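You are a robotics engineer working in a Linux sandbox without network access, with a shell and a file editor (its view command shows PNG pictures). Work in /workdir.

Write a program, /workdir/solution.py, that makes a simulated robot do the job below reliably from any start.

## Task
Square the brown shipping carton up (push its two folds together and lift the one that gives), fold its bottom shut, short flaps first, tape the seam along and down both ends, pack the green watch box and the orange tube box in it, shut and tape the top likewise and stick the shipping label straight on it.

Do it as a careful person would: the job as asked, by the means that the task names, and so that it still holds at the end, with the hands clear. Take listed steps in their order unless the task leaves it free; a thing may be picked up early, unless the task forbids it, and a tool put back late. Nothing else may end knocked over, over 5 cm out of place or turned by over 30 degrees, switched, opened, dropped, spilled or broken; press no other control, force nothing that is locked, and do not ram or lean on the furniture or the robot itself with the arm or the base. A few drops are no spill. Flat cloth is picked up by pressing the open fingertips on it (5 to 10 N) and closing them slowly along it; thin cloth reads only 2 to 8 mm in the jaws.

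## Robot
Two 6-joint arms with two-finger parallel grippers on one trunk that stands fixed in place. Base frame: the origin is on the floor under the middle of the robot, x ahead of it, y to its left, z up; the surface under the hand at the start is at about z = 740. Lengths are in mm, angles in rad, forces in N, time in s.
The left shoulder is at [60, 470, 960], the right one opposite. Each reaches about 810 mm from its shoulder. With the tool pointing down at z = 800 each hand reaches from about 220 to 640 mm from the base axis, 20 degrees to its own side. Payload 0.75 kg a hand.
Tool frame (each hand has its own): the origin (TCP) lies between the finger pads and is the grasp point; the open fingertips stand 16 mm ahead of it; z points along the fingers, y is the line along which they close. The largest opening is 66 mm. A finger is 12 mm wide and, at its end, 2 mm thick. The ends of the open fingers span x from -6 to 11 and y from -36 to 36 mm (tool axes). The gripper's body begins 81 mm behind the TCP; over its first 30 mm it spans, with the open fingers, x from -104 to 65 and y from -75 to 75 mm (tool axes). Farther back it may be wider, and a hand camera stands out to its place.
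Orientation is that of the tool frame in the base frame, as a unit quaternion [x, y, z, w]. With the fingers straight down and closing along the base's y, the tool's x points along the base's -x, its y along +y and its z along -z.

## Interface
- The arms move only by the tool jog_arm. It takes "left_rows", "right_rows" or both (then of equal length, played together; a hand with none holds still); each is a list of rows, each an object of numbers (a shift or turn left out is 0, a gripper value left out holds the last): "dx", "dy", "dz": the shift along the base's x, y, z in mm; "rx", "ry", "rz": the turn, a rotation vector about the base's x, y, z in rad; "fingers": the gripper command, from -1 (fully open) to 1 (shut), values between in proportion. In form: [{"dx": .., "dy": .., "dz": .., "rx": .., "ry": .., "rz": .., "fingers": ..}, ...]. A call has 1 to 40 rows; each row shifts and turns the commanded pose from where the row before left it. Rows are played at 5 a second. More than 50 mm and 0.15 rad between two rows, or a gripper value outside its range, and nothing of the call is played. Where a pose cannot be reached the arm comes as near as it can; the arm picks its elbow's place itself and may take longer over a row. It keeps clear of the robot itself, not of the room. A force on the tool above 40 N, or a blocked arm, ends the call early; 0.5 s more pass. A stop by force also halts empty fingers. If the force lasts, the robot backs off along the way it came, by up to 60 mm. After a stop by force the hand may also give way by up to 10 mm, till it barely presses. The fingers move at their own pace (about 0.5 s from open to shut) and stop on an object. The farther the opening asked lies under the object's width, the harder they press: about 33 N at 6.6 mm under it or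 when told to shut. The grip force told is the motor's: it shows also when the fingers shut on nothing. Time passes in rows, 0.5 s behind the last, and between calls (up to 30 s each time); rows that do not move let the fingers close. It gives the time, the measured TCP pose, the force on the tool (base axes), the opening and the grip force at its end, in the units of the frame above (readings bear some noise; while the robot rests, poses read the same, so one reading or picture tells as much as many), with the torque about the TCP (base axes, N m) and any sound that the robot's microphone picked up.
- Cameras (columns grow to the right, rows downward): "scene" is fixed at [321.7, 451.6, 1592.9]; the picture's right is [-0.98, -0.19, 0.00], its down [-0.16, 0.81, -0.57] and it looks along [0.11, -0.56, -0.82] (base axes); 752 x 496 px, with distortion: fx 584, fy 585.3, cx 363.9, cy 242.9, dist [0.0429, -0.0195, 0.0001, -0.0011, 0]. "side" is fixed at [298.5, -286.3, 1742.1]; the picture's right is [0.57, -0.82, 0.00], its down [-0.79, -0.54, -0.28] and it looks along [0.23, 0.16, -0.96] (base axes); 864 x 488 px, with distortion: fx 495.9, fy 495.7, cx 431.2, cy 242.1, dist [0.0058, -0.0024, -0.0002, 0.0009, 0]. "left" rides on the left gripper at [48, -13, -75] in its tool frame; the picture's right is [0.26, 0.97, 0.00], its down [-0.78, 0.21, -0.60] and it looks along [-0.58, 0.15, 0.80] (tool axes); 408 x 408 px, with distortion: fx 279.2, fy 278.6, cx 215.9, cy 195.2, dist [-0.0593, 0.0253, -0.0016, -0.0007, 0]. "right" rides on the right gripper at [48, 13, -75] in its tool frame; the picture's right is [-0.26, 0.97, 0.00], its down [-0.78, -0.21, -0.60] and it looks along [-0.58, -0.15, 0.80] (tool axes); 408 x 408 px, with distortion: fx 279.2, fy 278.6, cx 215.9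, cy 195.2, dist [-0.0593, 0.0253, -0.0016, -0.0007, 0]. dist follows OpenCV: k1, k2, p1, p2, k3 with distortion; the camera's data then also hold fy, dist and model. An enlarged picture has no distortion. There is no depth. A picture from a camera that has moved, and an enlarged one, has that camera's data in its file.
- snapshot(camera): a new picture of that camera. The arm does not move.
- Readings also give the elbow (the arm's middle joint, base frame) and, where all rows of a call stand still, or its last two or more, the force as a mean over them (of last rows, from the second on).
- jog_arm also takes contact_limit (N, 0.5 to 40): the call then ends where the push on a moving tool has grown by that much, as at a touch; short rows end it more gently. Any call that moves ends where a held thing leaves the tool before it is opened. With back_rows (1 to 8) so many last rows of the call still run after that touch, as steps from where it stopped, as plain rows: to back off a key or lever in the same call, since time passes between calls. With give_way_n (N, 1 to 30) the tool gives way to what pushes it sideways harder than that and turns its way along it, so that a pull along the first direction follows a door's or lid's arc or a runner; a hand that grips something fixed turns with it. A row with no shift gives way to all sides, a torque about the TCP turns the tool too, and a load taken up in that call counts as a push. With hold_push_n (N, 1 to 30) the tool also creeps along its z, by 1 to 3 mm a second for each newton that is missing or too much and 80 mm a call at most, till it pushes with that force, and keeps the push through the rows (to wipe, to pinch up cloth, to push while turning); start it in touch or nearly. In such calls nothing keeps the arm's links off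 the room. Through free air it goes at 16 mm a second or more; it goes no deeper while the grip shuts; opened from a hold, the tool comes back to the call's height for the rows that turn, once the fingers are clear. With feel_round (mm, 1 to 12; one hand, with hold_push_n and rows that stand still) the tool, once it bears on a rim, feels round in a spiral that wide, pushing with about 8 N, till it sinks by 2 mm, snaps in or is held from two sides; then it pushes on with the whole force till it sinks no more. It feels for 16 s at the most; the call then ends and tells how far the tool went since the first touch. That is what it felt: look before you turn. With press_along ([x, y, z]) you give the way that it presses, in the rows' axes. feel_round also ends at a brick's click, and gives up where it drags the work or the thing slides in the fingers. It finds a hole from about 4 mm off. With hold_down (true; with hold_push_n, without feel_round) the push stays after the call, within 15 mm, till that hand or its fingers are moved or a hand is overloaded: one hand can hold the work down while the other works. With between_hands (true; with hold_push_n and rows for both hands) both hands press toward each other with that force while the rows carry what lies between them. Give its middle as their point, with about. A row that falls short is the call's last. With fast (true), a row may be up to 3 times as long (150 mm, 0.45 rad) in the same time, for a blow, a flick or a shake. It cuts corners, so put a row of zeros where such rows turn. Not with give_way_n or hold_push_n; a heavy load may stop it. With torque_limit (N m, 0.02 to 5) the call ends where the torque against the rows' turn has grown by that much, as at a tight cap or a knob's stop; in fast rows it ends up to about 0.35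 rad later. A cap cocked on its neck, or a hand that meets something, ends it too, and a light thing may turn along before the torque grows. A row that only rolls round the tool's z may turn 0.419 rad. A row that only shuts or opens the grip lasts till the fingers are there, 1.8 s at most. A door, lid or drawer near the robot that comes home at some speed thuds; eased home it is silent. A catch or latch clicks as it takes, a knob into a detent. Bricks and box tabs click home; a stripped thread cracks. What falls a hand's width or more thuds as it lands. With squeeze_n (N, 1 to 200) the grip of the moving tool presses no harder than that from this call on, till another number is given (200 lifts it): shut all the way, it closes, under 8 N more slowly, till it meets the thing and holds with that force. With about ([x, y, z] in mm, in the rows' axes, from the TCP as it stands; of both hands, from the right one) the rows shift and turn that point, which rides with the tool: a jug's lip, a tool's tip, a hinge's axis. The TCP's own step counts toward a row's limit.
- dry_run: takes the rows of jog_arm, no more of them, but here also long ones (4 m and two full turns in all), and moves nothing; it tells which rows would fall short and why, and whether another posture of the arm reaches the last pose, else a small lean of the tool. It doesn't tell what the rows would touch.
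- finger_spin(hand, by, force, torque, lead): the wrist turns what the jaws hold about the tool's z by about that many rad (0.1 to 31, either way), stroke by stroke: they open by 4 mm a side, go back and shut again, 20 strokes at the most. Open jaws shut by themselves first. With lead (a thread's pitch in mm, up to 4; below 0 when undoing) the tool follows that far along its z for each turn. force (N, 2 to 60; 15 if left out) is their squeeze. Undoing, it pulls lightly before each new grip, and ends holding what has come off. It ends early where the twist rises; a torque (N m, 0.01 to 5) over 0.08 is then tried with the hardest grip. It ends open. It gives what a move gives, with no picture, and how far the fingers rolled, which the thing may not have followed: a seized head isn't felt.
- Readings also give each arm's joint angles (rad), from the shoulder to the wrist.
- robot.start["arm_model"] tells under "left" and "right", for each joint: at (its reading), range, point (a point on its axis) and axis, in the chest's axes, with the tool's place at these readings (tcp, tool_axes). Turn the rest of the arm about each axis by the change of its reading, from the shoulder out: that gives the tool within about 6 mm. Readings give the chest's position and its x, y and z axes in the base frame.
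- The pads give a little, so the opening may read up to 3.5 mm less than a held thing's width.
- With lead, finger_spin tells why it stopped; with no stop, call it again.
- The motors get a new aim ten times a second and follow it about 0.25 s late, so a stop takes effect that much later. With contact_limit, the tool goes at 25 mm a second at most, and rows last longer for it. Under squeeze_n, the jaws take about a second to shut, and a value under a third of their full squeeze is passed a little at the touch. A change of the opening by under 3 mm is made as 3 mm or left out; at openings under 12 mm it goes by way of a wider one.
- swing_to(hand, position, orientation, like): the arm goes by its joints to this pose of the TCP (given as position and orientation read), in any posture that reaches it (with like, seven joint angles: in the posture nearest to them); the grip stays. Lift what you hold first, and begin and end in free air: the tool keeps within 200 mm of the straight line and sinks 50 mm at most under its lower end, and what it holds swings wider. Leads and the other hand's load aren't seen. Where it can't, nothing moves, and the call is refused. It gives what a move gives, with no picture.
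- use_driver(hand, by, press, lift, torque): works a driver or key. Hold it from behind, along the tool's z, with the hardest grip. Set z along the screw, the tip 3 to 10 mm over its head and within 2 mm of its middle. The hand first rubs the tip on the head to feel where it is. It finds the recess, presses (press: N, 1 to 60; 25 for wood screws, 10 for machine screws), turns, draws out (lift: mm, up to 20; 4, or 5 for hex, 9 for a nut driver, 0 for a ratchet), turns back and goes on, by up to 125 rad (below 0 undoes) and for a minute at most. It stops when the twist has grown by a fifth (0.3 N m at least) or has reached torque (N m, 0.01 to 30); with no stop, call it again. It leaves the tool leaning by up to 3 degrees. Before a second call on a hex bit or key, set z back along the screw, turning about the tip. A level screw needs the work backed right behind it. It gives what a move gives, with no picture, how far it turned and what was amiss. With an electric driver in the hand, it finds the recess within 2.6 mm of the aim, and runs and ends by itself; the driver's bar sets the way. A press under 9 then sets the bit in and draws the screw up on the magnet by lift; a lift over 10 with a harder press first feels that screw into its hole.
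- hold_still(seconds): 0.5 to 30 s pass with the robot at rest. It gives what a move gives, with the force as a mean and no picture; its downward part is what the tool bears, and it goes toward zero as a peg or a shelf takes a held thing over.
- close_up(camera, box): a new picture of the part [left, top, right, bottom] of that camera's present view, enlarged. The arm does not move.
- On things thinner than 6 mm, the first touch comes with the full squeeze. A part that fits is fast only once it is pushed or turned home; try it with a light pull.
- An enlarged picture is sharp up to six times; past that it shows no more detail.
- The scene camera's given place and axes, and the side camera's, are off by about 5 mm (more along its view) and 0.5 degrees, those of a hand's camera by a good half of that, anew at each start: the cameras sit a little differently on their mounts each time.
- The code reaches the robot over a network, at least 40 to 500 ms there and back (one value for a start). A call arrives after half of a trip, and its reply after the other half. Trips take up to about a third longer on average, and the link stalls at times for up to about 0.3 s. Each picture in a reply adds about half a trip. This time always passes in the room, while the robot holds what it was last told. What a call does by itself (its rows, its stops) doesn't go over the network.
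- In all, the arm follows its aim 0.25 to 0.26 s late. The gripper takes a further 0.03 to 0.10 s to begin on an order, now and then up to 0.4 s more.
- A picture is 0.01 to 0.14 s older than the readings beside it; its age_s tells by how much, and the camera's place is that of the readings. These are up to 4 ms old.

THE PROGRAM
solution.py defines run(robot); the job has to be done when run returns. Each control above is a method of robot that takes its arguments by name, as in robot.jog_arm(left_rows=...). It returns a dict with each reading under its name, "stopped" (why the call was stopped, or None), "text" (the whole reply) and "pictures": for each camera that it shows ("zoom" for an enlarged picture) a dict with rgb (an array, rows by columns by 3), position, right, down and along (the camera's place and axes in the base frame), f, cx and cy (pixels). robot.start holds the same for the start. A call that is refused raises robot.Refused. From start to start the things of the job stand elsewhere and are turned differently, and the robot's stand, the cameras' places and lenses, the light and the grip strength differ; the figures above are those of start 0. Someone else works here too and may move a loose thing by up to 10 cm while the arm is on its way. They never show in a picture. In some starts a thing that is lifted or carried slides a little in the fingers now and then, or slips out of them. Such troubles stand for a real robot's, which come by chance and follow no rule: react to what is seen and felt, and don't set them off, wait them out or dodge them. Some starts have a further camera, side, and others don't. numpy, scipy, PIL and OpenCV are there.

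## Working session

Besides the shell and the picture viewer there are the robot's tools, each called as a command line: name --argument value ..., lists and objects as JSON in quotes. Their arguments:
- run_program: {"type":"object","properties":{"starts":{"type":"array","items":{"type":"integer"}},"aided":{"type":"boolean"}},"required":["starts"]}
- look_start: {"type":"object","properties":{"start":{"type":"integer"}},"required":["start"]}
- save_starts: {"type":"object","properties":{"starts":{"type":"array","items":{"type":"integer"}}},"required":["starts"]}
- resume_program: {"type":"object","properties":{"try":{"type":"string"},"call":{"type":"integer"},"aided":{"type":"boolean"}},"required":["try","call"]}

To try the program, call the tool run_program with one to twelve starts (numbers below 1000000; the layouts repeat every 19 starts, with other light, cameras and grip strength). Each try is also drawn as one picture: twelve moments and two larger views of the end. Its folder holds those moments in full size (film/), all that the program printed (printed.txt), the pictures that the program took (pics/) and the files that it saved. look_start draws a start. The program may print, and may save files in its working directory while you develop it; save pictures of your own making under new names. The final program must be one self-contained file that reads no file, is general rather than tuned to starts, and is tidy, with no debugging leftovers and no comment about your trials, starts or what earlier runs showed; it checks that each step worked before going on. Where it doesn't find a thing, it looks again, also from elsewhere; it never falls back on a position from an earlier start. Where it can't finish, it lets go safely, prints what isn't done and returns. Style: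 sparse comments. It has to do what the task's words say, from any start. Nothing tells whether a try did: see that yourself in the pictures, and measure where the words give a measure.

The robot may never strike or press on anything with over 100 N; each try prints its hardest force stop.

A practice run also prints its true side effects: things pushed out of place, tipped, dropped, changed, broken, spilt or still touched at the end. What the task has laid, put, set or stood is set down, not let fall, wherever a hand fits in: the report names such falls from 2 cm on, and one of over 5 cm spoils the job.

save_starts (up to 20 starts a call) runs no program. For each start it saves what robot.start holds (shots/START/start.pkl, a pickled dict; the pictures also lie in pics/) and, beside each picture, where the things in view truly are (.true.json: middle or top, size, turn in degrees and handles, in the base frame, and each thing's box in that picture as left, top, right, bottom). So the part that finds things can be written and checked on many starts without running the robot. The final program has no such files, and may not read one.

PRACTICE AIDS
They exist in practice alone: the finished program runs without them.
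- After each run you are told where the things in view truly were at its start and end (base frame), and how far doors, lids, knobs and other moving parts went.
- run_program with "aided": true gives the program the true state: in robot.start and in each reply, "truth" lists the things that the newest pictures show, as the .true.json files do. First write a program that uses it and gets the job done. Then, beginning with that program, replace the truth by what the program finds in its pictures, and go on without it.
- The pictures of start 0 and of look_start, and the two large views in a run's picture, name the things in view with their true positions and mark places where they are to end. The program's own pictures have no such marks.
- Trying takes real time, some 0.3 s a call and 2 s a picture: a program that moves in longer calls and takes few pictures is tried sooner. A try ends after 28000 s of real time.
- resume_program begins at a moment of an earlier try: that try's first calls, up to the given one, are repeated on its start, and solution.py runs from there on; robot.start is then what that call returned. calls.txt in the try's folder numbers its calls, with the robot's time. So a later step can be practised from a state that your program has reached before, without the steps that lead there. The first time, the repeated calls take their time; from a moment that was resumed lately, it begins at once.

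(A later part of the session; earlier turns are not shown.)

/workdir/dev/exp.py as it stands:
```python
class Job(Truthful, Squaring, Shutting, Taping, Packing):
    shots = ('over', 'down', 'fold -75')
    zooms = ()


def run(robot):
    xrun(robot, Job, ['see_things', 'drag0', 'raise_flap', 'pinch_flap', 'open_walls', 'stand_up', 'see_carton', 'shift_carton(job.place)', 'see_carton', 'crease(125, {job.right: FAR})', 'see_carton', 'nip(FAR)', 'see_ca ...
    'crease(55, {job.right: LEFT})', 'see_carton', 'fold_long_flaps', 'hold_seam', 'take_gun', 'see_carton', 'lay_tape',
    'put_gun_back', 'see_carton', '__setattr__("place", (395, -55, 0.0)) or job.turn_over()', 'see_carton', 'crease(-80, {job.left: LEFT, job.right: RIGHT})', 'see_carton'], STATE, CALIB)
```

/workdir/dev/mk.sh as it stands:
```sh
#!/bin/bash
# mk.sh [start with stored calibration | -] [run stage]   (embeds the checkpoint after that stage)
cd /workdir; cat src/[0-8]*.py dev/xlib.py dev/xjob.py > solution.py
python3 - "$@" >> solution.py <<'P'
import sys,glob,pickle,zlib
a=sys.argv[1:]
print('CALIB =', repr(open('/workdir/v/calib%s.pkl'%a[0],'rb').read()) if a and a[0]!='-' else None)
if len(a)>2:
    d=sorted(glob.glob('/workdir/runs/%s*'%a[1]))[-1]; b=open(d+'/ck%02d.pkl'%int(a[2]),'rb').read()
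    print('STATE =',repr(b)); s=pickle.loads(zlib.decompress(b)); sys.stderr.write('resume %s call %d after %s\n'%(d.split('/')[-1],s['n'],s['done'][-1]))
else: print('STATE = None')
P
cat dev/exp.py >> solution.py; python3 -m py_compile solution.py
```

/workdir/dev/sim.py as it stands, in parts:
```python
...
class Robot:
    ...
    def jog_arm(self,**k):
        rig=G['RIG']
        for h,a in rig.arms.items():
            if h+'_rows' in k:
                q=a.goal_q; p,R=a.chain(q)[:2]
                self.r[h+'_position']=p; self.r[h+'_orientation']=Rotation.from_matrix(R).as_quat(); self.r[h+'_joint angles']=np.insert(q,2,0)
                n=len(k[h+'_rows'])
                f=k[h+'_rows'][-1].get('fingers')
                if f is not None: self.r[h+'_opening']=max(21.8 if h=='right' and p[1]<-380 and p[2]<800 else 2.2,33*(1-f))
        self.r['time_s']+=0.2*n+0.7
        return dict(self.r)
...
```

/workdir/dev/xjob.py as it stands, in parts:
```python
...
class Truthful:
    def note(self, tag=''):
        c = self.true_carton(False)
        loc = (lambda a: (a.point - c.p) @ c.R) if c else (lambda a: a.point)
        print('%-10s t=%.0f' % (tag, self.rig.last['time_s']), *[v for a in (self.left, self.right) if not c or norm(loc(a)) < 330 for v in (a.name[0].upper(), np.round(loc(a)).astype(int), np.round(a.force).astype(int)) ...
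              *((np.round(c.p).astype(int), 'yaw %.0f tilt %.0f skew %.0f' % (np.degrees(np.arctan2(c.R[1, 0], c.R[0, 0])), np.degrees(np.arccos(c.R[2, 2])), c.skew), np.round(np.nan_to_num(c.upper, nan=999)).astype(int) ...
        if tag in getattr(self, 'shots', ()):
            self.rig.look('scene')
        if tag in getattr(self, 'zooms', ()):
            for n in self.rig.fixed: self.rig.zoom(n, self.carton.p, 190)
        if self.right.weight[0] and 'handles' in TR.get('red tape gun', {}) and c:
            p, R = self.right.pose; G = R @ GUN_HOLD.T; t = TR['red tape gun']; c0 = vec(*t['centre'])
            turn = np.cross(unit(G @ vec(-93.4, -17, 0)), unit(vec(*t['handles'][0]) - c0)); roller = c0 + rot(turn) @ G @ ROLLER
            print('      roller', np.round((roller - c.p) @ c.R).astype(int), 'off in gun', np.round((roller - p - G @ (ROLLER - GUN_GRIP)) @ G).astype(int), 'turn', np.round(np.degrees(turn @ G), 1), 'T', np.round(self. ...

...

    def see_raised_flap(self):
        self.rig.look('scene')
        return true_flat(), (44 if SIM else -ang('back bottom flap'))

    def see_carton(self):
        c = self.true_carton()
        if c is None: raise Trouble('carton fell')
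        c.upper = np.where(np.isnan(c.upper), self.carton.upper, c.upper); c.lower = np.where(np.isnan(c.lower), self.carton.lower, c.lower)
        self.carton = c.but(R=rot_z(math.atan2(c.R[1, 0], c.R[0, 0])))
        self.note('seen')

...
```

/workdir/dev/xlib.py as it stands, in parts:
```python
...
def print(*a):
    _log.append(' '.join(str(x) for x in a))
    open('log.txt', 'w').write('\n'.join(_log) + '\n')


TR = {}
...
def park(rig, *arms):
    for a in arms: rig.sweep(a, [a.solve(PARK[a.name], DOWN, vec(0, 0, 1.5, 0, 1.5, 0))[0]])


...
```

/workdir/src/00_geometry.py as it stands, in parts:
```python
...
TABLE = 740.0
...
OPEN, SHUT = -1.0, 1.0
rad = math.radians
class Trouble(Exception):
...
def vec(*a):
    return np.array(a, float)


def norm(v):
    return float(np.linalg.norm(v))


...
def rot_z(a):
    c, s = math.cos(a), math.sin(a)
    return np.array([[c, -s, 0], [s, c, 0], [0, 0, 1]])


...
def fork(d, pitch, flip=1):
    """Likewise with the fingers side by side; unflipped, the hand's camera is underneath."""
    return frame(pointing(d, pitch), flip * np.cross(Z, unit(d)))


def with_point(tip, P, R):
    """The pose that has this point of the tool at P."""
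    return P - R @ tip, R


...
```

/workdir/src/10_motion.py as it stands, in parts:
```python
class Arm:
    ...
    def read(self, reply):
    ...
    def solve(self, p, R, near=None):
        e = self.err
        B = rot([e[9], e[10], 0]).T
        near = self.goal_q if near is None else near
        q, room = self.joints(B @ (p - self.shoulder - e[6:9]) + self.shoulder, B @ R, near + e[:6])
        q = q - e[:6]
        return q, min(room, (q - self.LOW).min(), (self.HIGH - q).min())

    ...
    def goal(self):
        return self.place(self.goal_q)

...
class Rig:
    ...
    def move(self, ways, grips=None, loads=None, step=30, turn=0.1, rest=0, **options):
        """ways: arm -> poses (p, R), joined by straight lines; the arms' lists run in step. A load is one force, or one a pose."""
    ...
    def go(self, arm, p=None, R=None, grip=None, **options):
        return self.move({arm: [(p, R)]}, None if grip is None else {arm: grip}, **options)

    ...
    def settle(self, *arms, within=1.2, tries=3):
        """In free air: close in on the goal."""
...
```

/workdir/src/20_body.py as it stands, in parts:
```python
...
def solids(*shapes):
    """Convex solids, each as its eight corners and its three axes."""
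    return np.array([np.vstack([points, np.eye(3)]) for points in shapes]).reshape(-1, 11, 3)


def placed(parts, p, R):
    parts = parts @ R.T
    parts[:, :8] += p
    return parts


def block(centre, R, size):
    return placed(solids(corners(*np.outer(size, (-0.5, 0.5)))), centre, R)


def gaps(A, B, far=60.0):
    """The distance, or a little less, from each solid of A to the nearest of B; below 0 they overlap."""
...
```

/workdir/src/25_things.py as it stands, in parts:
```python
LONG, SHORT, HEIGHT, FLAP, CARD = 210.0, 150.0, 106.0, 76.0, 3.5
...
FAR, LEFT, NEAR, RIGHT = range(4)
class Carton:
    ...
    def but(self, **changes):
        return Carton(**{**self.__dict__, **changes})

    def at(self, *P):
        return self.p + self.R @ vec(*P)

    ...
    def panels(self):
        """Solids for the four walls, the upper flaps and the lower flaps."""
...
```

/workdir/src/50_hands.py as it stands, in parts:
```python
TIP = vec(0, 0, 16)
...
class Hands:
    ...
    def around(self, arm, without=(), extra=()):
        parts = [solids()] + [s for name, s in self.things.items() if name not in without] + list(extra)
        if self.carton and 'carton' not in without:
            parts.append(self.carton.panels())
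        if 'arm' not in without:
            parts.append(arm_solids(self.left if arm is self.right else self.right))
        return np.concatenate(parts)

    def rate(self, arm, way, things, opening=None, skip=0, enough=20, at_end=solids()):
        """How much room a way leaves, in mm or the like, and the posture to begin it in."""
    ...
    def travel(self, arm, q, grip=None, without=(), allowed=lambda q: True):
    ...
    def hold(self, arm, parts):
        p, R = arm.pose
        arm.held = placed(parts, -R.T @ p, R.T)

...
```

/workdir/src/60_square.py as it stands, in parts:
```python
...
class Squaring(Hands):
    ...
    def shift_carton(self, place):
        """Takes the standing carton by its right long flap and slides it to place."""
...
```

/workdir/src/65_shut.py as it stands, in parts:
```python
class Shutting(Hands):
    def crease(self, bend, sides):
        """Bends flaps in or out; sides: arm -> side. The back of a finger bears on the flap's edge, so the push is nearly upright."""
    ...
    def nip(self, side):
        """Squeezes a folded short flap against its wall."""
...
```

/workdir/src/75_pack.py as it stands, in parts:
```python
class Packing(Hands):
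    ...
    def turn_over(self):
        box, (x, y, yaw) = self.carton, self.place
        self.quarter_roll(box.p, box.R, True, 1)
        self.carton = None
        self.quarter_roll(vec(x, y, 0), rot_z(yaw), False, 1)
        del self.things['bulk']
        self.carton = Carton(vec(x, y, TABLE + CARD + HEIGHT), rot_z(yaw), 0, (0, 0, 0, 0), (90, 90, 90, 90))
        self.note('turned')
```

View /workdir/v/a.png

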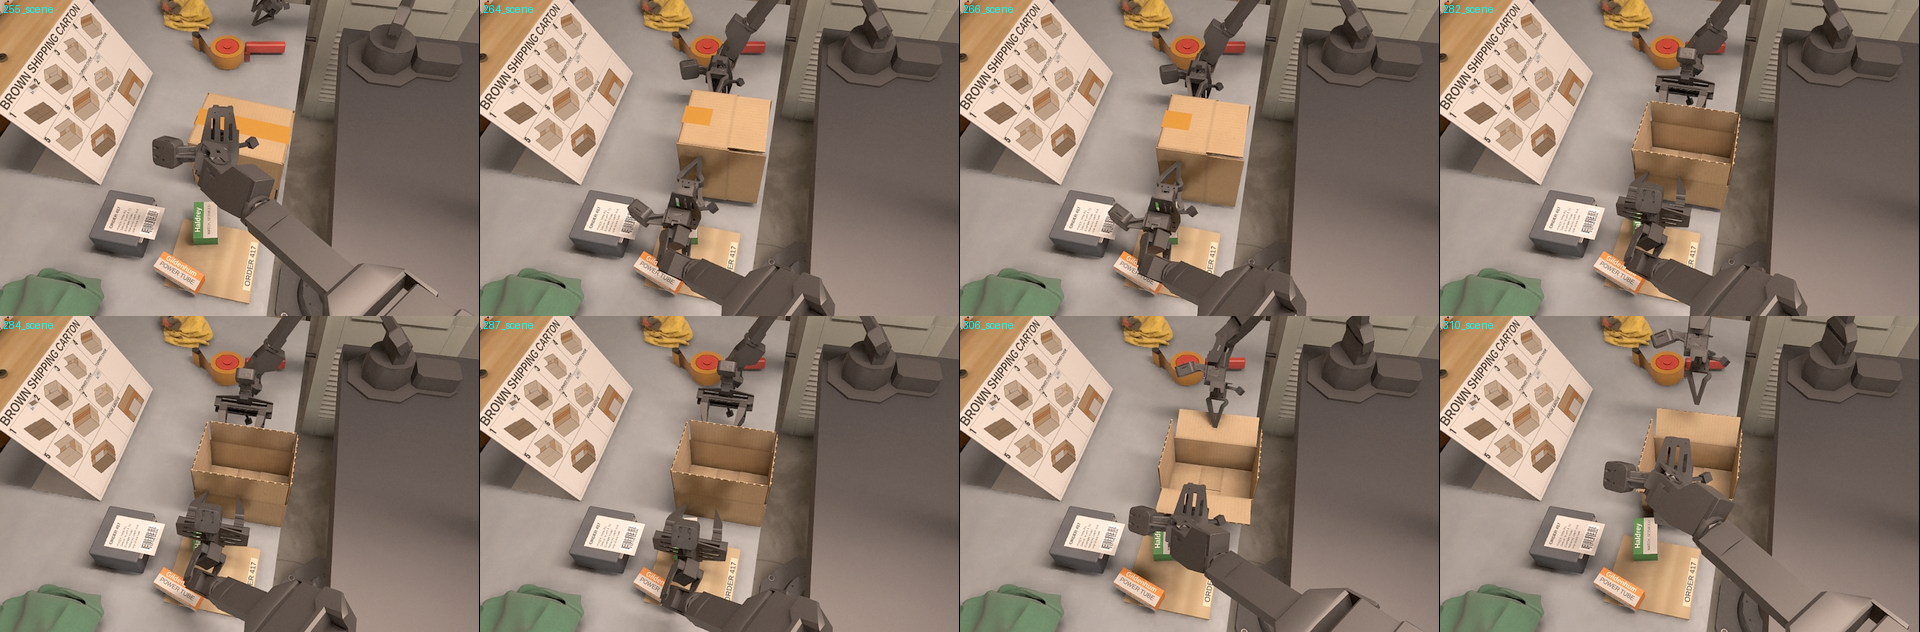

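```bash
cd /workdir
python3 - <<'P'
s=open('/workdir/src/75_pack.py').read()
s=s.replace("TABLE + CARD + HEIGHT","TABLE + HEIGHT + 2")
s+='''
    def plan_packing(self, name, centre, B, floor, spots):
        """The arm, its ways to take the thing and to set it down, and the postures to begin them in."""
        box, size = self.carton, GOODS[name]
        best = None
        for arm, side in ((self.left, 1), (self.right, -1)):
            arm.held, plans = solids(), []

            def way(centre, B, grip, *ups):
                return [(centre + B @ grip[0] + up * Z, B @ grip[1]) for up in ups]

            for tilt in (18, 12, 24, 6):
                for along in (-12, 0):
                    grip = with_point(TIP, vec(along, 0, size[2] / 2 - 15), fork(-X, 90 - tilt))
                    things = self.around(arm, (name, 'arm'))
                    takes = [way(centre, B @ rot_z(a), grip, 75, 0) for a in (0, math.pi)]
                    take = max(((*self.rate(arm, w, things, 66), w) for w in takes), key=lambda t: t[0])
                    if take[0] < 0:
                        continue
                    arm.held = placed(block(np.zeros(3), np.eye(3), size), -grip[1].T @ grip[0], grip[1].T)
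                    for x, y, yaw in spots(side):
                        spot = box.at(x, y, 0) * (1, 1, 0) + (floor + size[2] / 2) * Z, box.R @ rot_z(rad(yaw))
                        put = way(*spot, grip, 1000 - floor - 55, 60, 0)
                        room, q = self.rate(arm, put, box.panels()[:8], size[1] + 6, enough=14)
                        plans.append((min(take[0], room) - 0.05 * math.hypot(x, y, along), arm, take[2], take[1], put, q, spot, arm.held))
                    arm.held = solids()
            best = max(plans + [best] * bool(best), key=lambda t: t[0], default=None)
            if best and best[0] > 8:
                break
        if not best or best[0] < 0:
            raise Trouble('no hand can put the %s box into the carton' % name)
        print('pack', name, best[0], best[1].name, best[6][0], best[4][-1][1][:, 2])
        return best[1:]

    def pack(self, name, floor, spots):
        rig, size = self.rig, GOODS[name]
        arm, take, q_take, put, q_put, spot, held = self.plan_packing(name, *self.see_box(name), floor, spots)
        arm.tip = np.zeros(3)
        self.travel(arm, q_take, OPEN)
        rig.settle(arm)
        rig.move({arm: take[1:]}, step=12)
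        rig.settle(arm)
        rig.go(arm, grip=SHUT, rest=7, squeeze_n=10)
        self.note('gripped')
        if abs(arm.opening - size[1] + 1.5) > 4:
            raise Trouble('the %s box was missed' % name)
        del self.things[name]
        arm.held = held
        rig.move({arm: take[:1]}, step=15, rest=3)
        self.note('lifted')
        self.travel(arm, q_put)
        rig.settle(arm)
        rig.move({arm: put[1:2]}, step=15)
        rig.settle(arm)
        rig.move({arm: [(put[2][0] + 12 * Z, None)]}, step=10)
        self.note('low')
        rig.move({arm: [(put[2][0] - 3 * Z, None)]}, step=3, rest=2)
        self.note('set')
        rig.go(arm, grip=1 - (size[1] + 8) / 33, rest=3, squeeze_n=200)
        arm.held = solids()
        rig.move({arm: put[1::-1]}, step=15)
        self.note('packed')
        return spot

    def pack_both(self):
        """One on the other in the middle, where the short flaps pass them."""
        self.park(self.right)
        centre, _ = self.pack('green', TABLE + 5, lambda side: [(x, y * side, yaw * side) for yaw in (90, 105) for y in (-18, -9, 0) for x in (0, -6)])
        self.see_carton()
        x, y, _ = (centre - self.carton.p) @ self.carton.R
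        self.pack('orange', centre[2] + GOODS['green'][2] / 2, lambda side: [(np.clip(x, -4, 4), np.clip(y, -10, 10), 90 * side)])
'''
open('/workdir/src/75_pack.py','w').write(s)
s=open('/workdir/src/25_things.py').read()
s+='''
GOODS = {'green': vec(90, 55, 42), 'orange': vec(105, 38, 38)}
'''
open('/workdir/src/25_things.py','w').write(s)
s=open('/workdir/dev/xjob.py').read()
s=s.replace("    def see_raised_flap(self):","""    def see_box(self, name):
        t = TR[{'green': 'green watch box', 'orange': 'orange tube box'}[name]]
        return vec(*t['centre']), rot_z(rad(t['yaw']))

    def see_raised_flap(self):""")
s=s.replace("        if tag in getattr(self, 'shots', ()):","""        if tag in ('gripped', 'lifted', 'low', 'set', 'packed') and c:
            print('      ', *[v for n in ('green watch box', 'orange tube box') if n in TR for v in (n[:5], np.round((vec(*TR[n]['centre']) - c.p) @ c.R), TR[n]['yaw'], TR[n]['tilt'])], 'op', self.left.opening, self.rig.last['left_grip_force'])
        if tag in getattr(self, 'shots', ()):""")
open('/workdir/dev/xjob.py','w').write(s)
s=open('/workdir/dev/sim.py').read()
s=s.replace("if f is not None:","if f is not None and k.get('squeeze_n')==10: G['NB']=G.get('NB',0)+1; self.r[h+'_opening']=54 if G['NB']%2 else 37\n                elif f is not None:")
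open('/workdir/dev/sim.py','w').write(s)
s=open('/workdir/dev/exp.py').read()
s=s.replace("RIGHT})', 'see_carton']","""RIGHT})', 'see_carton',
    'pack_both', 'park(job.left)', 'see_carton', 'crease(125, {job.right: FAR})', 'see_carton', 'nip(FAR)', 'see_carton', 'crease(125, {job.right: NEAR})', 'see_carton', 'nip(NEAR)', 'see_carton',
    'fold_long_flaps', 'hold_seam', 'take_gun', 'see_carton', 'lay_tape', 'put_gun_back']""").replace("('over', 'down', 'fold -75')","('set', 'folded', 'taped')")
open('/workdir/dev/exp.py','w').write(s)
P
dev/mk.sh - 049 29 && time python3 dev/sim.py | cut -c1-200 | grep -v "^fold\|^nip\|^ *roller"
```

```text
== 30 pack_both t=0 calls 260
TROUBLE no hand can put the green box into the carton
trouble    t=2 L [ 17 110 125] [ 0  0 -1] op 0.0 [381 -70 848] yaw 3 tilt 0 skew 1 [  0 -37   0 -32] [90 90 90 90]resume 049_start0 call 260 after see_carton

real	0m0.532s
user	0m0.605s
sys	0m0.079s
```

```bash
cd /workdir && sed -i 's/^                    if take\[0\] < 0:/                    print(arm.name, tilt, along, [self.rate(arm, w, things, 66) for w in takes])\n&/' src/75_pack.py && dev/mk.sh - 049 29 && python3 dev/sim.py | cut -c1-250 | head -20; sed -i '/print(arm.name, tilt, along/d' src/75_pack.py
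```

```text
== 30 pack_both t=0 calls 260
left 18 -12 [(np.float64(-24.509719114251425), array([ 0.79,  1.08,  0.45, -0.13,  1.91,  2.54])), (np.float64(-16.21188371700282), array([ 0.67,  0.62,  1.34,  0.26,  0.98, -0.8 ]))]
left 18 0 [(np.float64(-100.07730117450966), array([ 0.8 ,  1.21,  0.21, -0.14,  2.03,  2.53])), (np.float64(-12.50948339328886), array([ 0.66,  0.59,  1.4 ,  0.27,  0.96, -0.82]))]
left 12 -12 [(np.float64(-18.151126549666174), array([ 0.77,  0.92,  0.75, -0.08,  1.68,  2.55])), (np.float64(-22.722024045057424), array([ 0.7 ,  0.67,  1.22,  0.17,  1.12, -0.71]))]
left 12 0 [(np.float64(-27.568682145508205), array([ 0.78,  1.  ,  0.61, -0.08,  1.75,  2.55])), (np.float64(-20.22885412332107), array([ 0.69,  0.64,  1.29,  0.17,  1.09, -0.73]))]
left 24 -12 [(np.float64(-100.16555620032221), array([ 0.8 ,  1.22,  0.21, -0.2 ,  2.1 ,  2.51])), (np.float64(-8.429083332529899), array([ 0.65,  0.58,  1.45,  0.39,  0.85, -0.91]))]
left 24 0 [(np.float64(-100.30604754440216), array([ 0.81,  1.22,  0.21, -0.2 ,  2.1 ,  2.52])), (np.float64(-3.5614541690208625), array([ 0.63,  0.55,  1.5 ,  0.4 ,  0.84, -0.94]))]
left 6 -12 [(np.float64(-11.495363554014034), array([ 0.75,  0.82,  0.94, -0.03,  1.51,  2.54])), (np.float64(-27.87830723551417), array([ 0.72,  0.74,  1.09,  0.09,  1.27, -0.65]))]
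left 6 0 [(np.float64(-16.76451459673443), array([ 0.76,  0.87,  0.84, -0.02,  1.56,  2.55])), (np.float64(-26.624191524353137), array([ 0.71,  0.7 ,  1.16,  0.1 ,  1.24, -0.67]))]
right 18 -12 [(np.float64(-100.80984340638449), array([ 0.92,  1.23,  0.2 ,  0.22,  1.5 , -0.95])), (np.float64(-101.91824600545209), array([ 1.03,  1.24,  0.2 , -0.25,  1.91,  2.24]))]
right 18 0 [(np.float64(-100.70410537574004), array([ 0.9 ,  1.23,  0.2 ,  0.23,  1.51, -0.97])), (np.float64(-102.05573043473316), array([ 1.05,  1.24,  0.2 , -0.25,  1.91,  2.25]))]
right 12 -12 [(np.float64(-101.02266645908804), array([ 0.94,  1.22,  0.2 ,  0.14,  1.57, -0.93])), (np.float64(-101.68883945793117), array([ 1.01,  1.23,  0.2 , -0.18,  1.84,  2.24]))]
right 12 0 [(np.float64(-100.9112215018846), array([ 0.93,  1.22,  0.2 ,  0.14,  1.57, -0.94])), (np.float64(-101.82061696065324), array([ 1.02,  1.23,  0.2 , -0.17,  1.84,  2.25]))]
right 24 -12 [(np.float64(-100.61000007573504), array([ 0.89,  1.24,  0.2 ,  0.31,  1.44, -0.99])), (np.float64(-102.14582358803506), array([ 1.05,  1.25,  0.2 , -0.33,  1.97,  2.23]))]
right 24 0 [(np.float64(-100.5097778670988), array([ 0.88,  1.24,  0.2 ,  0.32,  1.44, -1.  ])), (np.float64(-102.28882383932434), array([ 1.06,  1.26,  0.2 , -0.33,  1.97,  2.24]))]
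right 6 -12 [(np.float64(-101.24613749994418), array([ 0.97,  1.22,  0.2 ,  0.06,  1.64, -0.91])), (np.float64(-101.46011737161332), array([ 0.99,  1.22,  0.2 , -0.1 ,  1.78,  2.24]))]
right 6 0 [(np.float64(-101.12885703791258), array([ 0.95,  1.22,  0.2 ,  0.06,  1.64, -0.92])), (np.float64(-101.58605936950725), array([ 1.  ,  1.22,  0.2 , -0.1 ,  1.78,  2.25]))]
TROUBLE no hand can put the green box into the carton
trouble    t=2 L [ 17 110 125] [ 0  0 -1] op 0.0 [381 -70 848] yaw 3 tilt 0 skew 1 [  0 -37   0 -32] [90 90 90 90]resume 049_start0 call 260 after see_carton
```

```bash
cd /workdir && python3 - <<'P'
s=open('/workdir/src/75_pack.py').read()
a=s.index("    def plan_packing"); 
s=s[:a]+'''    def plan_packing(self, name, floor, spots):
        """The arm and its grip, and where the carton is to stand while it takes the thing and while it sets it down."""
        box, size, plans = self.carton, GOODS[name], []
        cartons = [box] + [box.but(p=vec(x, y, box.p[2]), R=rot_z(yaw)) for x, y, yaw in self.free_places()]
        for arm, side in ((self.left, 1), (self.right, -1)):
            for tilt, along in [(t, a) for t in (18, 12, 24, 6) for a in (-12, 0)]:
                grip = with_point(TIP, vec(along, 0, size[2] / 2 - 15), fork(-X, 90 - tilt))
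                takes = [min(10, self.taking(arm, name, grip, carton)[0]) for carton in cartons]
                if max(takes) < 2:
                    continue
                puts = [self.putting(arm, name, grip, carton, floor, spots(side))[0] for carton in cartons]
                plans += [(min(take, put) - 3 * (i > 0) - 3 * (i != j) - 0.1 * (i + j), min(take, put), arm, grip, cartons[i], cartons[j], side)
                          for i, take in enumerate(takes) for j, put in enumerate(puts) if i == j or (arm is self.left and j > 0)]
                if max(plan[0] for plan in plans) > 8:
                    break
        best = max(plans, key=lambda plan: plan[0], default=(0, -1))
        if best[1] < 0:
            raise Trouble('no hand can put the %s box into the carton' % name)
        print('pack', name, best[:2], best[2].name, best[3][0], best[3][1][:, 2], best[4].p, best[5].p)
        return best[2:]

    def taking(self, arm, name, grip, carton):
        centre, B = self.goods[name]
        things = self.around(arm, (name, 'arm', 'carton'), [carton.panels()])
        ways = [[(centre + turned @ grip[0] + up * Z, turned @ grip[1]) for up in (75, 0)] for turned in (B, B @ rot_z(math.pi))]
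        return max(((*self.rate(arm, way, things, 66), way) for way in ways), key=lambda t: t[0])

    def putting(self, arm, name, grip, carton, floor, spots):
        size, held, tried = GOODS[name], arm.held, []
        arm.held = placed(block(np.zeros(3), np.eye(3), size), -grip[1].T @ grip[0], grip[1].T)
        for x, y, yaw in spots:
            centre, B = carton.at(x, y, 0) * (1, 1, 0) + (floor + size[2] / 2) * Z, carton.R @ rot_z(rad(yaw))
            way = [(centre + B @ grip[0] + up * Z, B @ grip[1]) for up in (945 - floor, 60, 0)]
            tried.append((*self.rate(arm, way, carton.panels()[:8], size[1] + 6, enough=10), way, (centre, B), arm.held))
        arm.held = held
        return max(tried, key=lambda t: t[0])

    def pack(self, name, floor, spots):
        rig, size = self.rig, GOODS[name]
        self.see_box(name)
        arm, grip, aside, under, side = self.plan_packing(name, floor, spots)
        self.bring_carton(aside)
        arm.tip = np.zeros(3)
        _, q, take = self.taking(arm, name, grip, self.carton)
        self.travel(arm, q, OPEN)
        rig.settle(arm)
        rig.move({arm: take[1:]}, step=12)
        rig.settle(arm)
        rig.go(arm, grip=SHUT, rest=7, squeeze_n=10)
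        self.note('gripped')
        if abs(arm.opening - size[1] + 1.5) > 4:
            raise Trouble('the %s box was missed' % name)
        self.hold(arm, self.things.pop(name))
        rig.move({arm: take[:1]}, step=15, rest=3)
        self.note('lifted')
        if under is not aside:
            self.travel(arm, arm.solve(vec(340, 260, 980), arm.goal[1])[0])
            self.bring_carton(under)
        _, q, put, spot, arm.held = self.putting(arm, name, grip, self.carton, floor, spots(side))
        self.travel(arm, q)
        rig.settle(arm)
        rig.move({arm: put[1:2]}, step=15)
        rig.settle(arm)
        rig.move({arm: [(put[2][0] + 12 * Z, None)]}, step=10)
        self.note('low')
        rig.move({arm: [(put[2][0] - 3 * Z, None)]}, step=3, rest=2)
        self.note('set')
        rig.go(arm, grip=1 - (size[1] + 8) / 33, rest=3, squeeze_n=200)
        arm.held = solids()
        rig.move({arm: put[1::-1]}, step=15)
        self.note('packed')
        self.park(arm)
        return spot

    def bring_carton(self, goal, within=8):
        place = *goal.p[:2], math.atan2(goal.R[1, 0], goal.R[0, 0])
        for _ in range(2):
            if max(norm(self.carton.at(x, 0, 0) - goal.at(x, 0, 0)) for x in (-60, 60)) < within:
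                break
            self.shift_carton(place)
            self.park(self.right)
            self.see_carton()
            within *= 2

    def free_places(self):
        """Places for the carton, from as near to the left arm as the things allow towards the right."""
        things, places = np.concatenate([s for name, s in self.things.items() if name != 'table']), []
        for x in (max(self.edge + 115, 370), max(self.edge + 80, 305)):
            ys = [y for y in range(-50, -330, -5) if gaps(block(vec(x, y, TABLE + 50), np.eye(3), (217, 157, 90)), things)[0] > 12]
            places += [(x, y, 0.0) for y in (ys[:1] if places else ys[::9][:4])]
        return places

    def pack_both(self):
        """One on the other in the middle, where the short flaps pass them."""
        self.park(self.right)
        self.park(self.left)
        centre, _ = self.pack('green', TABLE + 5, lambda side: [(x, y * side, yaw * side) for yaw in (90, 105) for y in (-17, -8) for x in (0, -6)])
        x, y, _ = (centre - self.carton.p) @ self.carton.R
        self.see_carton()
        self.pack('orange', centre[2] + GOODS['green'][2] / 2, lambda side: [(np.clip(x, -3, 3), np.clip(y, -8, 8), 90 * side)])
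        self.see_carton()
        self.bring_carton(self.carton.but(p=vec(*self.place[:2], self.carton.p[2]), R=rot_z(self.place[2])), 15)
'''
open('/workdir/src/75_pack.py','w').write(s)
s=open('/workdir/dev/xjob.py').read()
s=s.replace("        return vec(*t['centre']), rot_z(rad(t['yaw']))\n","        self.edge = 285; self.goods = getattr(self, 'goods', {}); self.goods[name] = vec(*t['centre']), rot_z(rad(t['yaw']))\n")
open('/workdir/dev/xjob.py','w').write(s)
s=open('/workdir/dev/exp.py').read()
s=s.replace("'pack_both', 'park(job.left)', 'see_carton',","'pack_both',")
open('/workdir/dev/exp.py','w').write(s)
P
dev/mk.sh - 049 29 && time python3 dev/sim.py | cut -c1-200 | grep -v "^fold\|^nip\|^ *roller"
```

```text
== 30 pack_both t=0 calls 260
pack green (np.float64(-3.050838121621598), np.float64(3.749161878378402)) left [-7.06  0.   21.22] [-0.31 -0.   -0.95] [ 400. -140.  848.] [365. -50. 848.]
  choose right slide room 20.0 (0, -1) [ 0.46  0.14  1.91  0.62  0.94 -0.01]
seen       t=18 op 39.6 [ 400 -140  848] yaw 0 tilt 0 skew 1 [  0 -37   0 -32] [90 90 90 90]
gripped    t=26 L [ 57 233 -57] [ 0  0 -1] op 39.6 [ 400 -140  848] yaw 0 tilt 0 skew 1 [  0 -37   0 -32] [90 90 90 90]
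       green [ 55. 240. -78.] -77.0 0 orang [ 83. 363. -80.] 162.0 0 op 54 0.1
lifted     t=28 L [ 57 233  18] [ 0  0 -1] op 39.6 [ 400 -140  848] yaw 0 tilt 0 skew 1 [  0 -37   0 -32] [90 90 90 90]
       green [ 55. 240. -78.] -77.0 0 orang [ 83. 363. -80.] 162.0 0 op 54 0.1
  choose right slide room 20.0 (0, -1) [ 0.27  0.09  1.98  0.62  1.   -0.15]
seen       t=43 op 39.6 [365 -50 848] yaw 0 tilt 0 skew 1 [  0 -37   0 -32] [90 90 90 90]
low        t=50 L [  2 -15 -49] [ 0  0 -1] op 39.6 [365 -50 848] yaw 0 tilt 0 skew 1 [  0 -37   0 -32] [90 90 90 90]
       green [ 90. 150. -78.] -77.0 0 orang [118. 273. -80.] 162.0 0 op 54 0.1
set        t=53 L [  2 -15 -64] [ 0  0 -1] op 39.6 [365 -50 848] yaw 0 tilt 0 skew 1 [  0 -37   0 -32] [90 90 90 90]
       green [ 90. 150. -78.] -77.0 0 orang [118. 273. -80.] 162.0 0 op 54 0.1
packed     t=58 L [  2 -15 139] [ 0  0 -1] op 39.6 [365 -50 848] yaw 0 tilt 0 skew 1 [  0 -37   0 -32] [90 90 90 90]
       green [ 90. 150. -78.] -77.0 0 orang [118. 273. -80.] 162.0 0 op 63.0 0.1
seen       t=61 op 39.6 [365 -50 848] yaw 0 tilt 0 skew 1 [  0 -37   0 -32] [90 90 90 90]
pack orange (10.0, 10) left [ 4.94  0.   19.22] [-0.31 -0.   -0.95] [365. -50. 848.] [365. -50. 848.]
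gripped    t=68 L [113 275 -61] [ 0  0 -1] op 39.6 [365 -50 848] yaw 0 tilt 0 skew 1 [  0 -37   0 -32] [90 90 90 90]
       green [ 90. 150. -78.] -77.0 0 orang [118. 273. -80.] 162.0 0 op 37 0.1
lifted     t=71 L [113 275  14] [ 0  0 -1] op 39.6 [365 -50 848] yaw 0 tilt 0 skew 1 [  0 -37   0 -32] [90 90 90 90]
       green [ 90. 150. -78.] -77.0 0 orang [118. 273. -80.] 162.0 0 op 37 0.1
low        t=78 L [  0  -3 -11] [ 0  0 -1] op 39.6 [365 -50 848] yaw 0 tilt 0 skew 1 [  0 -37   0 -32] [90 90 90 90]
       green [ 90. 150. -78.] -77.0 0 orang [118. 273. -80.] 162.0 0 op 37 0.1
set        t=80 L [  0  -3 -26] [ 0  0 -1] op 39.6 [365 -50 848] yaw 0 tilt 0 skew 1 [  0 -37   0 -32] [90 90 90 90]
       green [ 90. 150. -78.] -77.0 0 orang [118. 273. -80.] 162.0 0 op 37 0.1
packed     t=85 L [  0  -3 135] [ 0  0 -1] op 39.6 [365 -50 848] yaw 0 tilt 0 skew 1 [  0 -37   0 -32] [90 90 90 90]
       green [ 90. 150. -78.] -77.0 0 orang [118. 273. -80.] 162.0 0 op 46.0 0.1
seen       t=89 op 39.6 [365 -50 848] yaw 0 tilt 0 skew 1 [  0 -37   0 -32] [90 90 90 90]
  choose right slide room 20.0 (0, -1) [0.55 0.1  1.97 0.62 0.86 0.09]
seen       t=101 op 39.6 [395 -55 848] yaw 0 tilt 0 skew 1 [  0 -37   0 -32] [90 90 90 90]
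== 31 crease(125, {job.right: FAR}) t=101 calls 313
  choose right fold room 10.0 (0, -1, 0) [ 0.92  0.67  1.11 -0.71  0.98 -0.43]
creased    t=125 R [55  1 70] [0 0 0] op 2.2 [395 -55 848] yaw 0 tilt 0 skew 1 [ 63 -37   0 -32] [90 90 90 90]
== 32 see_carton t=125 calls 328
seen       t=125 R [55  1 70] [0 0 0] op 2.2 [395 -55 848] yaw 0 tilt 0 skew 1 [ 63 -37   0 -32] [90 90 90 90]
== 33 nip(FAR) t=125 calls 329
  choose right straddle room 20.0 (10, -1, 12) [ 0.76  0.89  0.65  0.1   1.47 -0.87]
astride    t=130 R [ 81  12 -38] [0 0 0] op 60.0 [395 -55 848] yaw 0 tilt 0 skew 1 [ 63 -37   0 -32] [90 90 90 90]
== 34 see_carton t=137 calls 336
seen       t=137 R [83 12 51] [0 0 0] op 60.0 [395 -55 848] yaw 0 tilt 0 skew 1 [ 92 -37   0 -32] [90 90 90 90]
== 35 crease(125, {job.right: NEAR}) t=137 calls 337
  choose right fold room 20.0 (0, 1, 12) [ 0.87  0.68  1.1   0.54  1.83 -0.74]
creased    t=160 R [-55 -13  70] [0 0 0] op 2.2 [395 -55 848] yaw 0 tilt 0 skew 1 [ 92 -37  63 -32] [90 90 90 90]
== 36 see_carton t=160 calls 352
seen       t=160 R [-55 -13  70] [0 0 0] op 2.2 [395 -55 848] yaw 0 tilt 0 skew 1 [ 92 -37  63 -32] [90 90 90 90]
== 37 nip(NEAR) t=160 calls 353
  choose right straddle room 20.0 (-10, 1, -12) [ 1.01  0.42  1.48  0.08  1.08 -0.67]
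astride    t=164 R [-81  11 -38] [0 0 0] op 60.0 [395 -55 848] yaw 0 tilt 0 skew 1 [ 92 -37  63 -32] [90 90 90 90]
== 38 see_carton t=172 calls 360
seen       t=172 R [-83  12  51] [0 0 0] op 60.0 [395 -55 848] yaw 0 tilt 0 skew 1 [ 92 -37  92 -32] [90 90 90 90]
== 39 fold_long_flaps t=172 calls 361
  choose left push room 20.0 (12, 1) [0.57 0.55 2.12 2.28 1.09 1.91]
  choose right push room 20.0 (0, 1) [ 0.24  0.52  2.04  1.58  1.2  -1.03]
seen       t=200 L [-6 21  5] [ 0  0 -1] R [ 20 -21   5] [0 0 0] op 2.2 [395 -55 848] yaw 0 tilt 0 skew 1 [92 90 92 90] [90 90 90 90]
== 40 hold_seam t=200 calls 379
palm       t=203 L [ -8 -22   5] [ 0  0 -1] R [ 20 -21   5] [0 0 0] op 2.2 [395 -55 848] yaw 0 tilt 0 skew 1 [92 90 92 90] [90 90 90 90]
seam held  t=205 L [ -8 -22   5] [ 0  0 -1] R [ 20 -81  64] [0 0 0] op 2.2 [395 -55 848] yaw 0 tilt 0 skew 1 [92 90 92 90] [90 90 90 90]
== 41 take_gun t=205 calls 381
gun        t=216 L [ -8 -22   5] [ 0  0 -1] op 21.8 [395 -55 848] yaw 0 tilt 0 skew 1 [92 90 92 90] [90 90 90 90]
== 42 see_carton t=216 calls 387
seen       t=216 L [ -8 -22   5] [ 0  0 -1] op 21.8 [395 -55 848] yaw 0 tilt 0 skew 1 [92 90 92 90] [90 90 90 90]
== 43 lay_tape t=216 calls 388
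cross 0.03742661298644945 -55 53 [ 1.27 -0.14  2.27  0.82 -0.2   1.42]
ready      t=222 L [ -8 -22   5] [ 0  0 -1] R [146   0 -52] [0 0 0] op 21.8 [395 -55 848] yaw 0 tilt 0 skew 1 [92 90 92 90] [90 90 90 90]
108 -52 0 80 t=225 L [ -8 -22   5] [ 0  0 -1] R [117   0 -52] [0 0 0] op 21.8 [395 -55 848] yaw 0 tilt 0 skew 1 [92 90 92 90] [90 90 90 90]
108 -25 0 80 t=226 L [ -8 -22   5] [ 0  0 -1] R [116   0 -25] [0 0 0] op 21.8 [395 -55 848] yaw 0 tilt 0 skew 1 [92 90 92 90] [90 90 90 90]
108 3 0 78 t=228 L [ -8 -22   5] [ 0  0 -1] R [117   0   4] [0 0 0] op 21.8 [395 -55 848] yaw 0 tilt 0 skew 1 [92 90 92 90] [90 90 90 90]
108 3 30 76 t=229 L [ -8 -22   5] [ 0  0 -1] R [115   0   7] [0 0 0] op 21.8 [395 -55 848] yaw 0 tilt 0 skew 1 [92 90 92 90] [90 90 90 90]
108 3 60 74 t=230 L [ -8 -22   5] [ 0  0 -1] R [112   0  10] [0 0 0] op 21.8 [395 -55 848] yaw 0 tilt 0 skew 1 [92 90 92 90] [90 90 90 90]
108 3 90 72 t=231 L [ -8 -22   5] [ 0  0 -1] R [109   0  12] [0 0 0] op 21.8 [395 -55 848] yaw 0 tilt 0 skew 1 [92 90 92 90] [90 90 90 90]
70 3 90 69 t=234 L [ -8 -22   5] [ 0  0 -1] R [70  0 12] [0 0 0] op 21.8 [395 -55 848] yaw 0 tilt 0 skew 1 [92 90 92 90] [90 90 90 90]
TROUBLE the left hand cannot reach [384. -64. 878.]
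trouble    t=234 L [ -8 -22   5] [ 0  0 -1] R [70  0 12] [0 0 0] op 21.8 [395 -55 848] yaw 0 tilt 0 skew 1 [92 90 92 90] [90 90 90 90]resume 049_start0 call 260 after see_carton

real	0m3.406s
user	0m3.359s
sys	0m0.113s
```

resume_program --try "049_start0" --call 260 --aided true

```text
start 0: the program ran to its end; ended at 713 s after 178 calls; force stops 0; side effects: post carton back top is still touched; post gun is still touched; post carton front top is still touched; picture: runs/050_start0/film.png
truly, at the start (base frame, mm): brown shipping carton middle [430.0, -148.0, 742.0], turned -90.0 degrees; green watch box middle [455.0, 100.0, 770.0], turned -77.0 degrees; brown shipping carton inside top [383.0, -148.0, 818.0], turned -90.0 degrees; orange tube box middle [483.0, 223.0, 768.0], turned 162.0 degrees; shipping label middle [604.0, 140.0, 815.0], turned -90.0 degrees; brown shipping carton left bottom flap middle [343.0, -118.0, 748.0], turned to 0.0 degrees (shut 90.0, open 0.0); brown shipping carton front bottom flap middle [339.0, -148.0, 742.0], turned to 0.0 degrees (shut 90.0, open 0.0); brown shipping carton left wall middle [430.0, -118.0, 748.0], turned to 2.0 degrees (shut 90.0, open 0.0); brown shipping carton back bottom flap middle [340.0, -298.0, 751.0], turned to 0.0 degrees (shut 90.0, open 0.0); order board middle [420.0, 170.0, 744.0], turned -90.0 degrees; brown shipping carton back wall middle [431.0, -298.0, 751.0], turned to 178.0 degrees (shut 90.0, open 0.0); brown shipping carton left top flap middle [517.0, -117.0, 748.0], turned to 0.0 degrees (shut 90.0, open 0.0); brown shipping carton front top flap middle [522.0, -147.0, 742.0], turned to 0.0 degrees (shut 90.0, open 0.0); brown shipping carton back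 top flap middle [523.0, -297.0, 751.0], turned to 0.0 degrees (shut 90.0, open 0.0)
truly, at the end (base frame, mm): brown shipping carton middle [388.0, 17.0, 795.0], turned 1.0 degrees; green watch box middle [382.0, -70.0, 767.0], turned -75.0 degrees; orange tube box middle [386.0, -76.0, 806.0], turned 92.0 degrees; shipping label middle [604.0, 140.0, 815.0], turned -90.0 degrees; brown shipping carton back top flap middle [388.0, -99.0, 848.0], turned to 90.4 degrees (shut 90.0, open 0.0); brown shipping carton front top flap middle [389.0, -22.0, 850.0], turned to 86.7 degrees (shut 90.0, open 0.0); brown shipping carton left top flap middle [320.0, -62.0, 843.0], turned to 91.6 degrees (shut 90.0, open 0.0); brown shipping carton right top flap middle [457.0, -58.0, 843.0], turned to 91.2 degrees (shut 90.0, open 0.0); red tape gun middle [474.0, -66.0, 1001.0], turned 2.0 degrees; brown shipping carton back wall middle [388.0, -137.0, 795.0], turned to 88.9 degrees (shut 90.0, open 0.0); brown shipping carton back bottom flap middle [388.0, -99.0, 742.0], turned to 90.0 degrees (shut 90.0, open 0.0); brown shipping carton left wall middle [282.0, -62.0, 795.0], turned to 91.1 degrees (shut 90.0, open 0.0); brown shipping carton right wall middle [495.0, -58.0, 795.0], turned to 91.1 degrees (shut 90.0, open 0.0); brown shipping carton front bottom flap middle [389.0, -22.0, 742.0], turned to 90.0 degrees (shut 90.0, open 0.0); brown shipping carton left bottom flap middle [320.0, -62.0, 745.0], turned to 89.7 degrees (shut 90.0, open 0.0); brown shipping carton right bottom flap middle [457.0, -58.0, 745.0], turned to 89.7 degrees (shut 90.0, open 0.0)
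truly, parts that move: brown shipping carton left bottom flap turns from 90 (shut) to 0 (open) degrees: 0 at the start, 0 to 90.9 on the way, 89.7 at the end; brown shipping carton front bottom flap turns from 90 (shut) to 0 (open) degrees: 0 at the start, 0 to 90.4 on the way, 90 at the end; brown shipping carton left wall turns from 90 (shut) to 0 (open) degrees: 2 at the start, 2 to 91.2 on the way, 91.1 at the end; brown shipping carton back bottom flap turns from 90 (shut) to 0 (open) degrees: 0 at the start, 0 to 90.2 on the way, 90 at the end; brown shipping carton back wall turns from 90 (shut) to 0 (open) degrees: 178 at the start, 88.8 to 178 on the way, 88.9 at the end; brown shipping carton left top flap turns from 90 (shut) to 0 (open) degrees: 0 at the start, 0 to 166 on the way, 91.6 at the end; brown shipping carton front top flap turns from 90 (shut) to 0 (open) degrees: 0 at the start, -75.2 to 90.4 on the way, 86.7 at the end; brown shipping carton back top flap turns from 90 (shut) to 0 (open) degrees: 0 at the start, -65.5 to 90.4 on the way, 90.4 at the end
```

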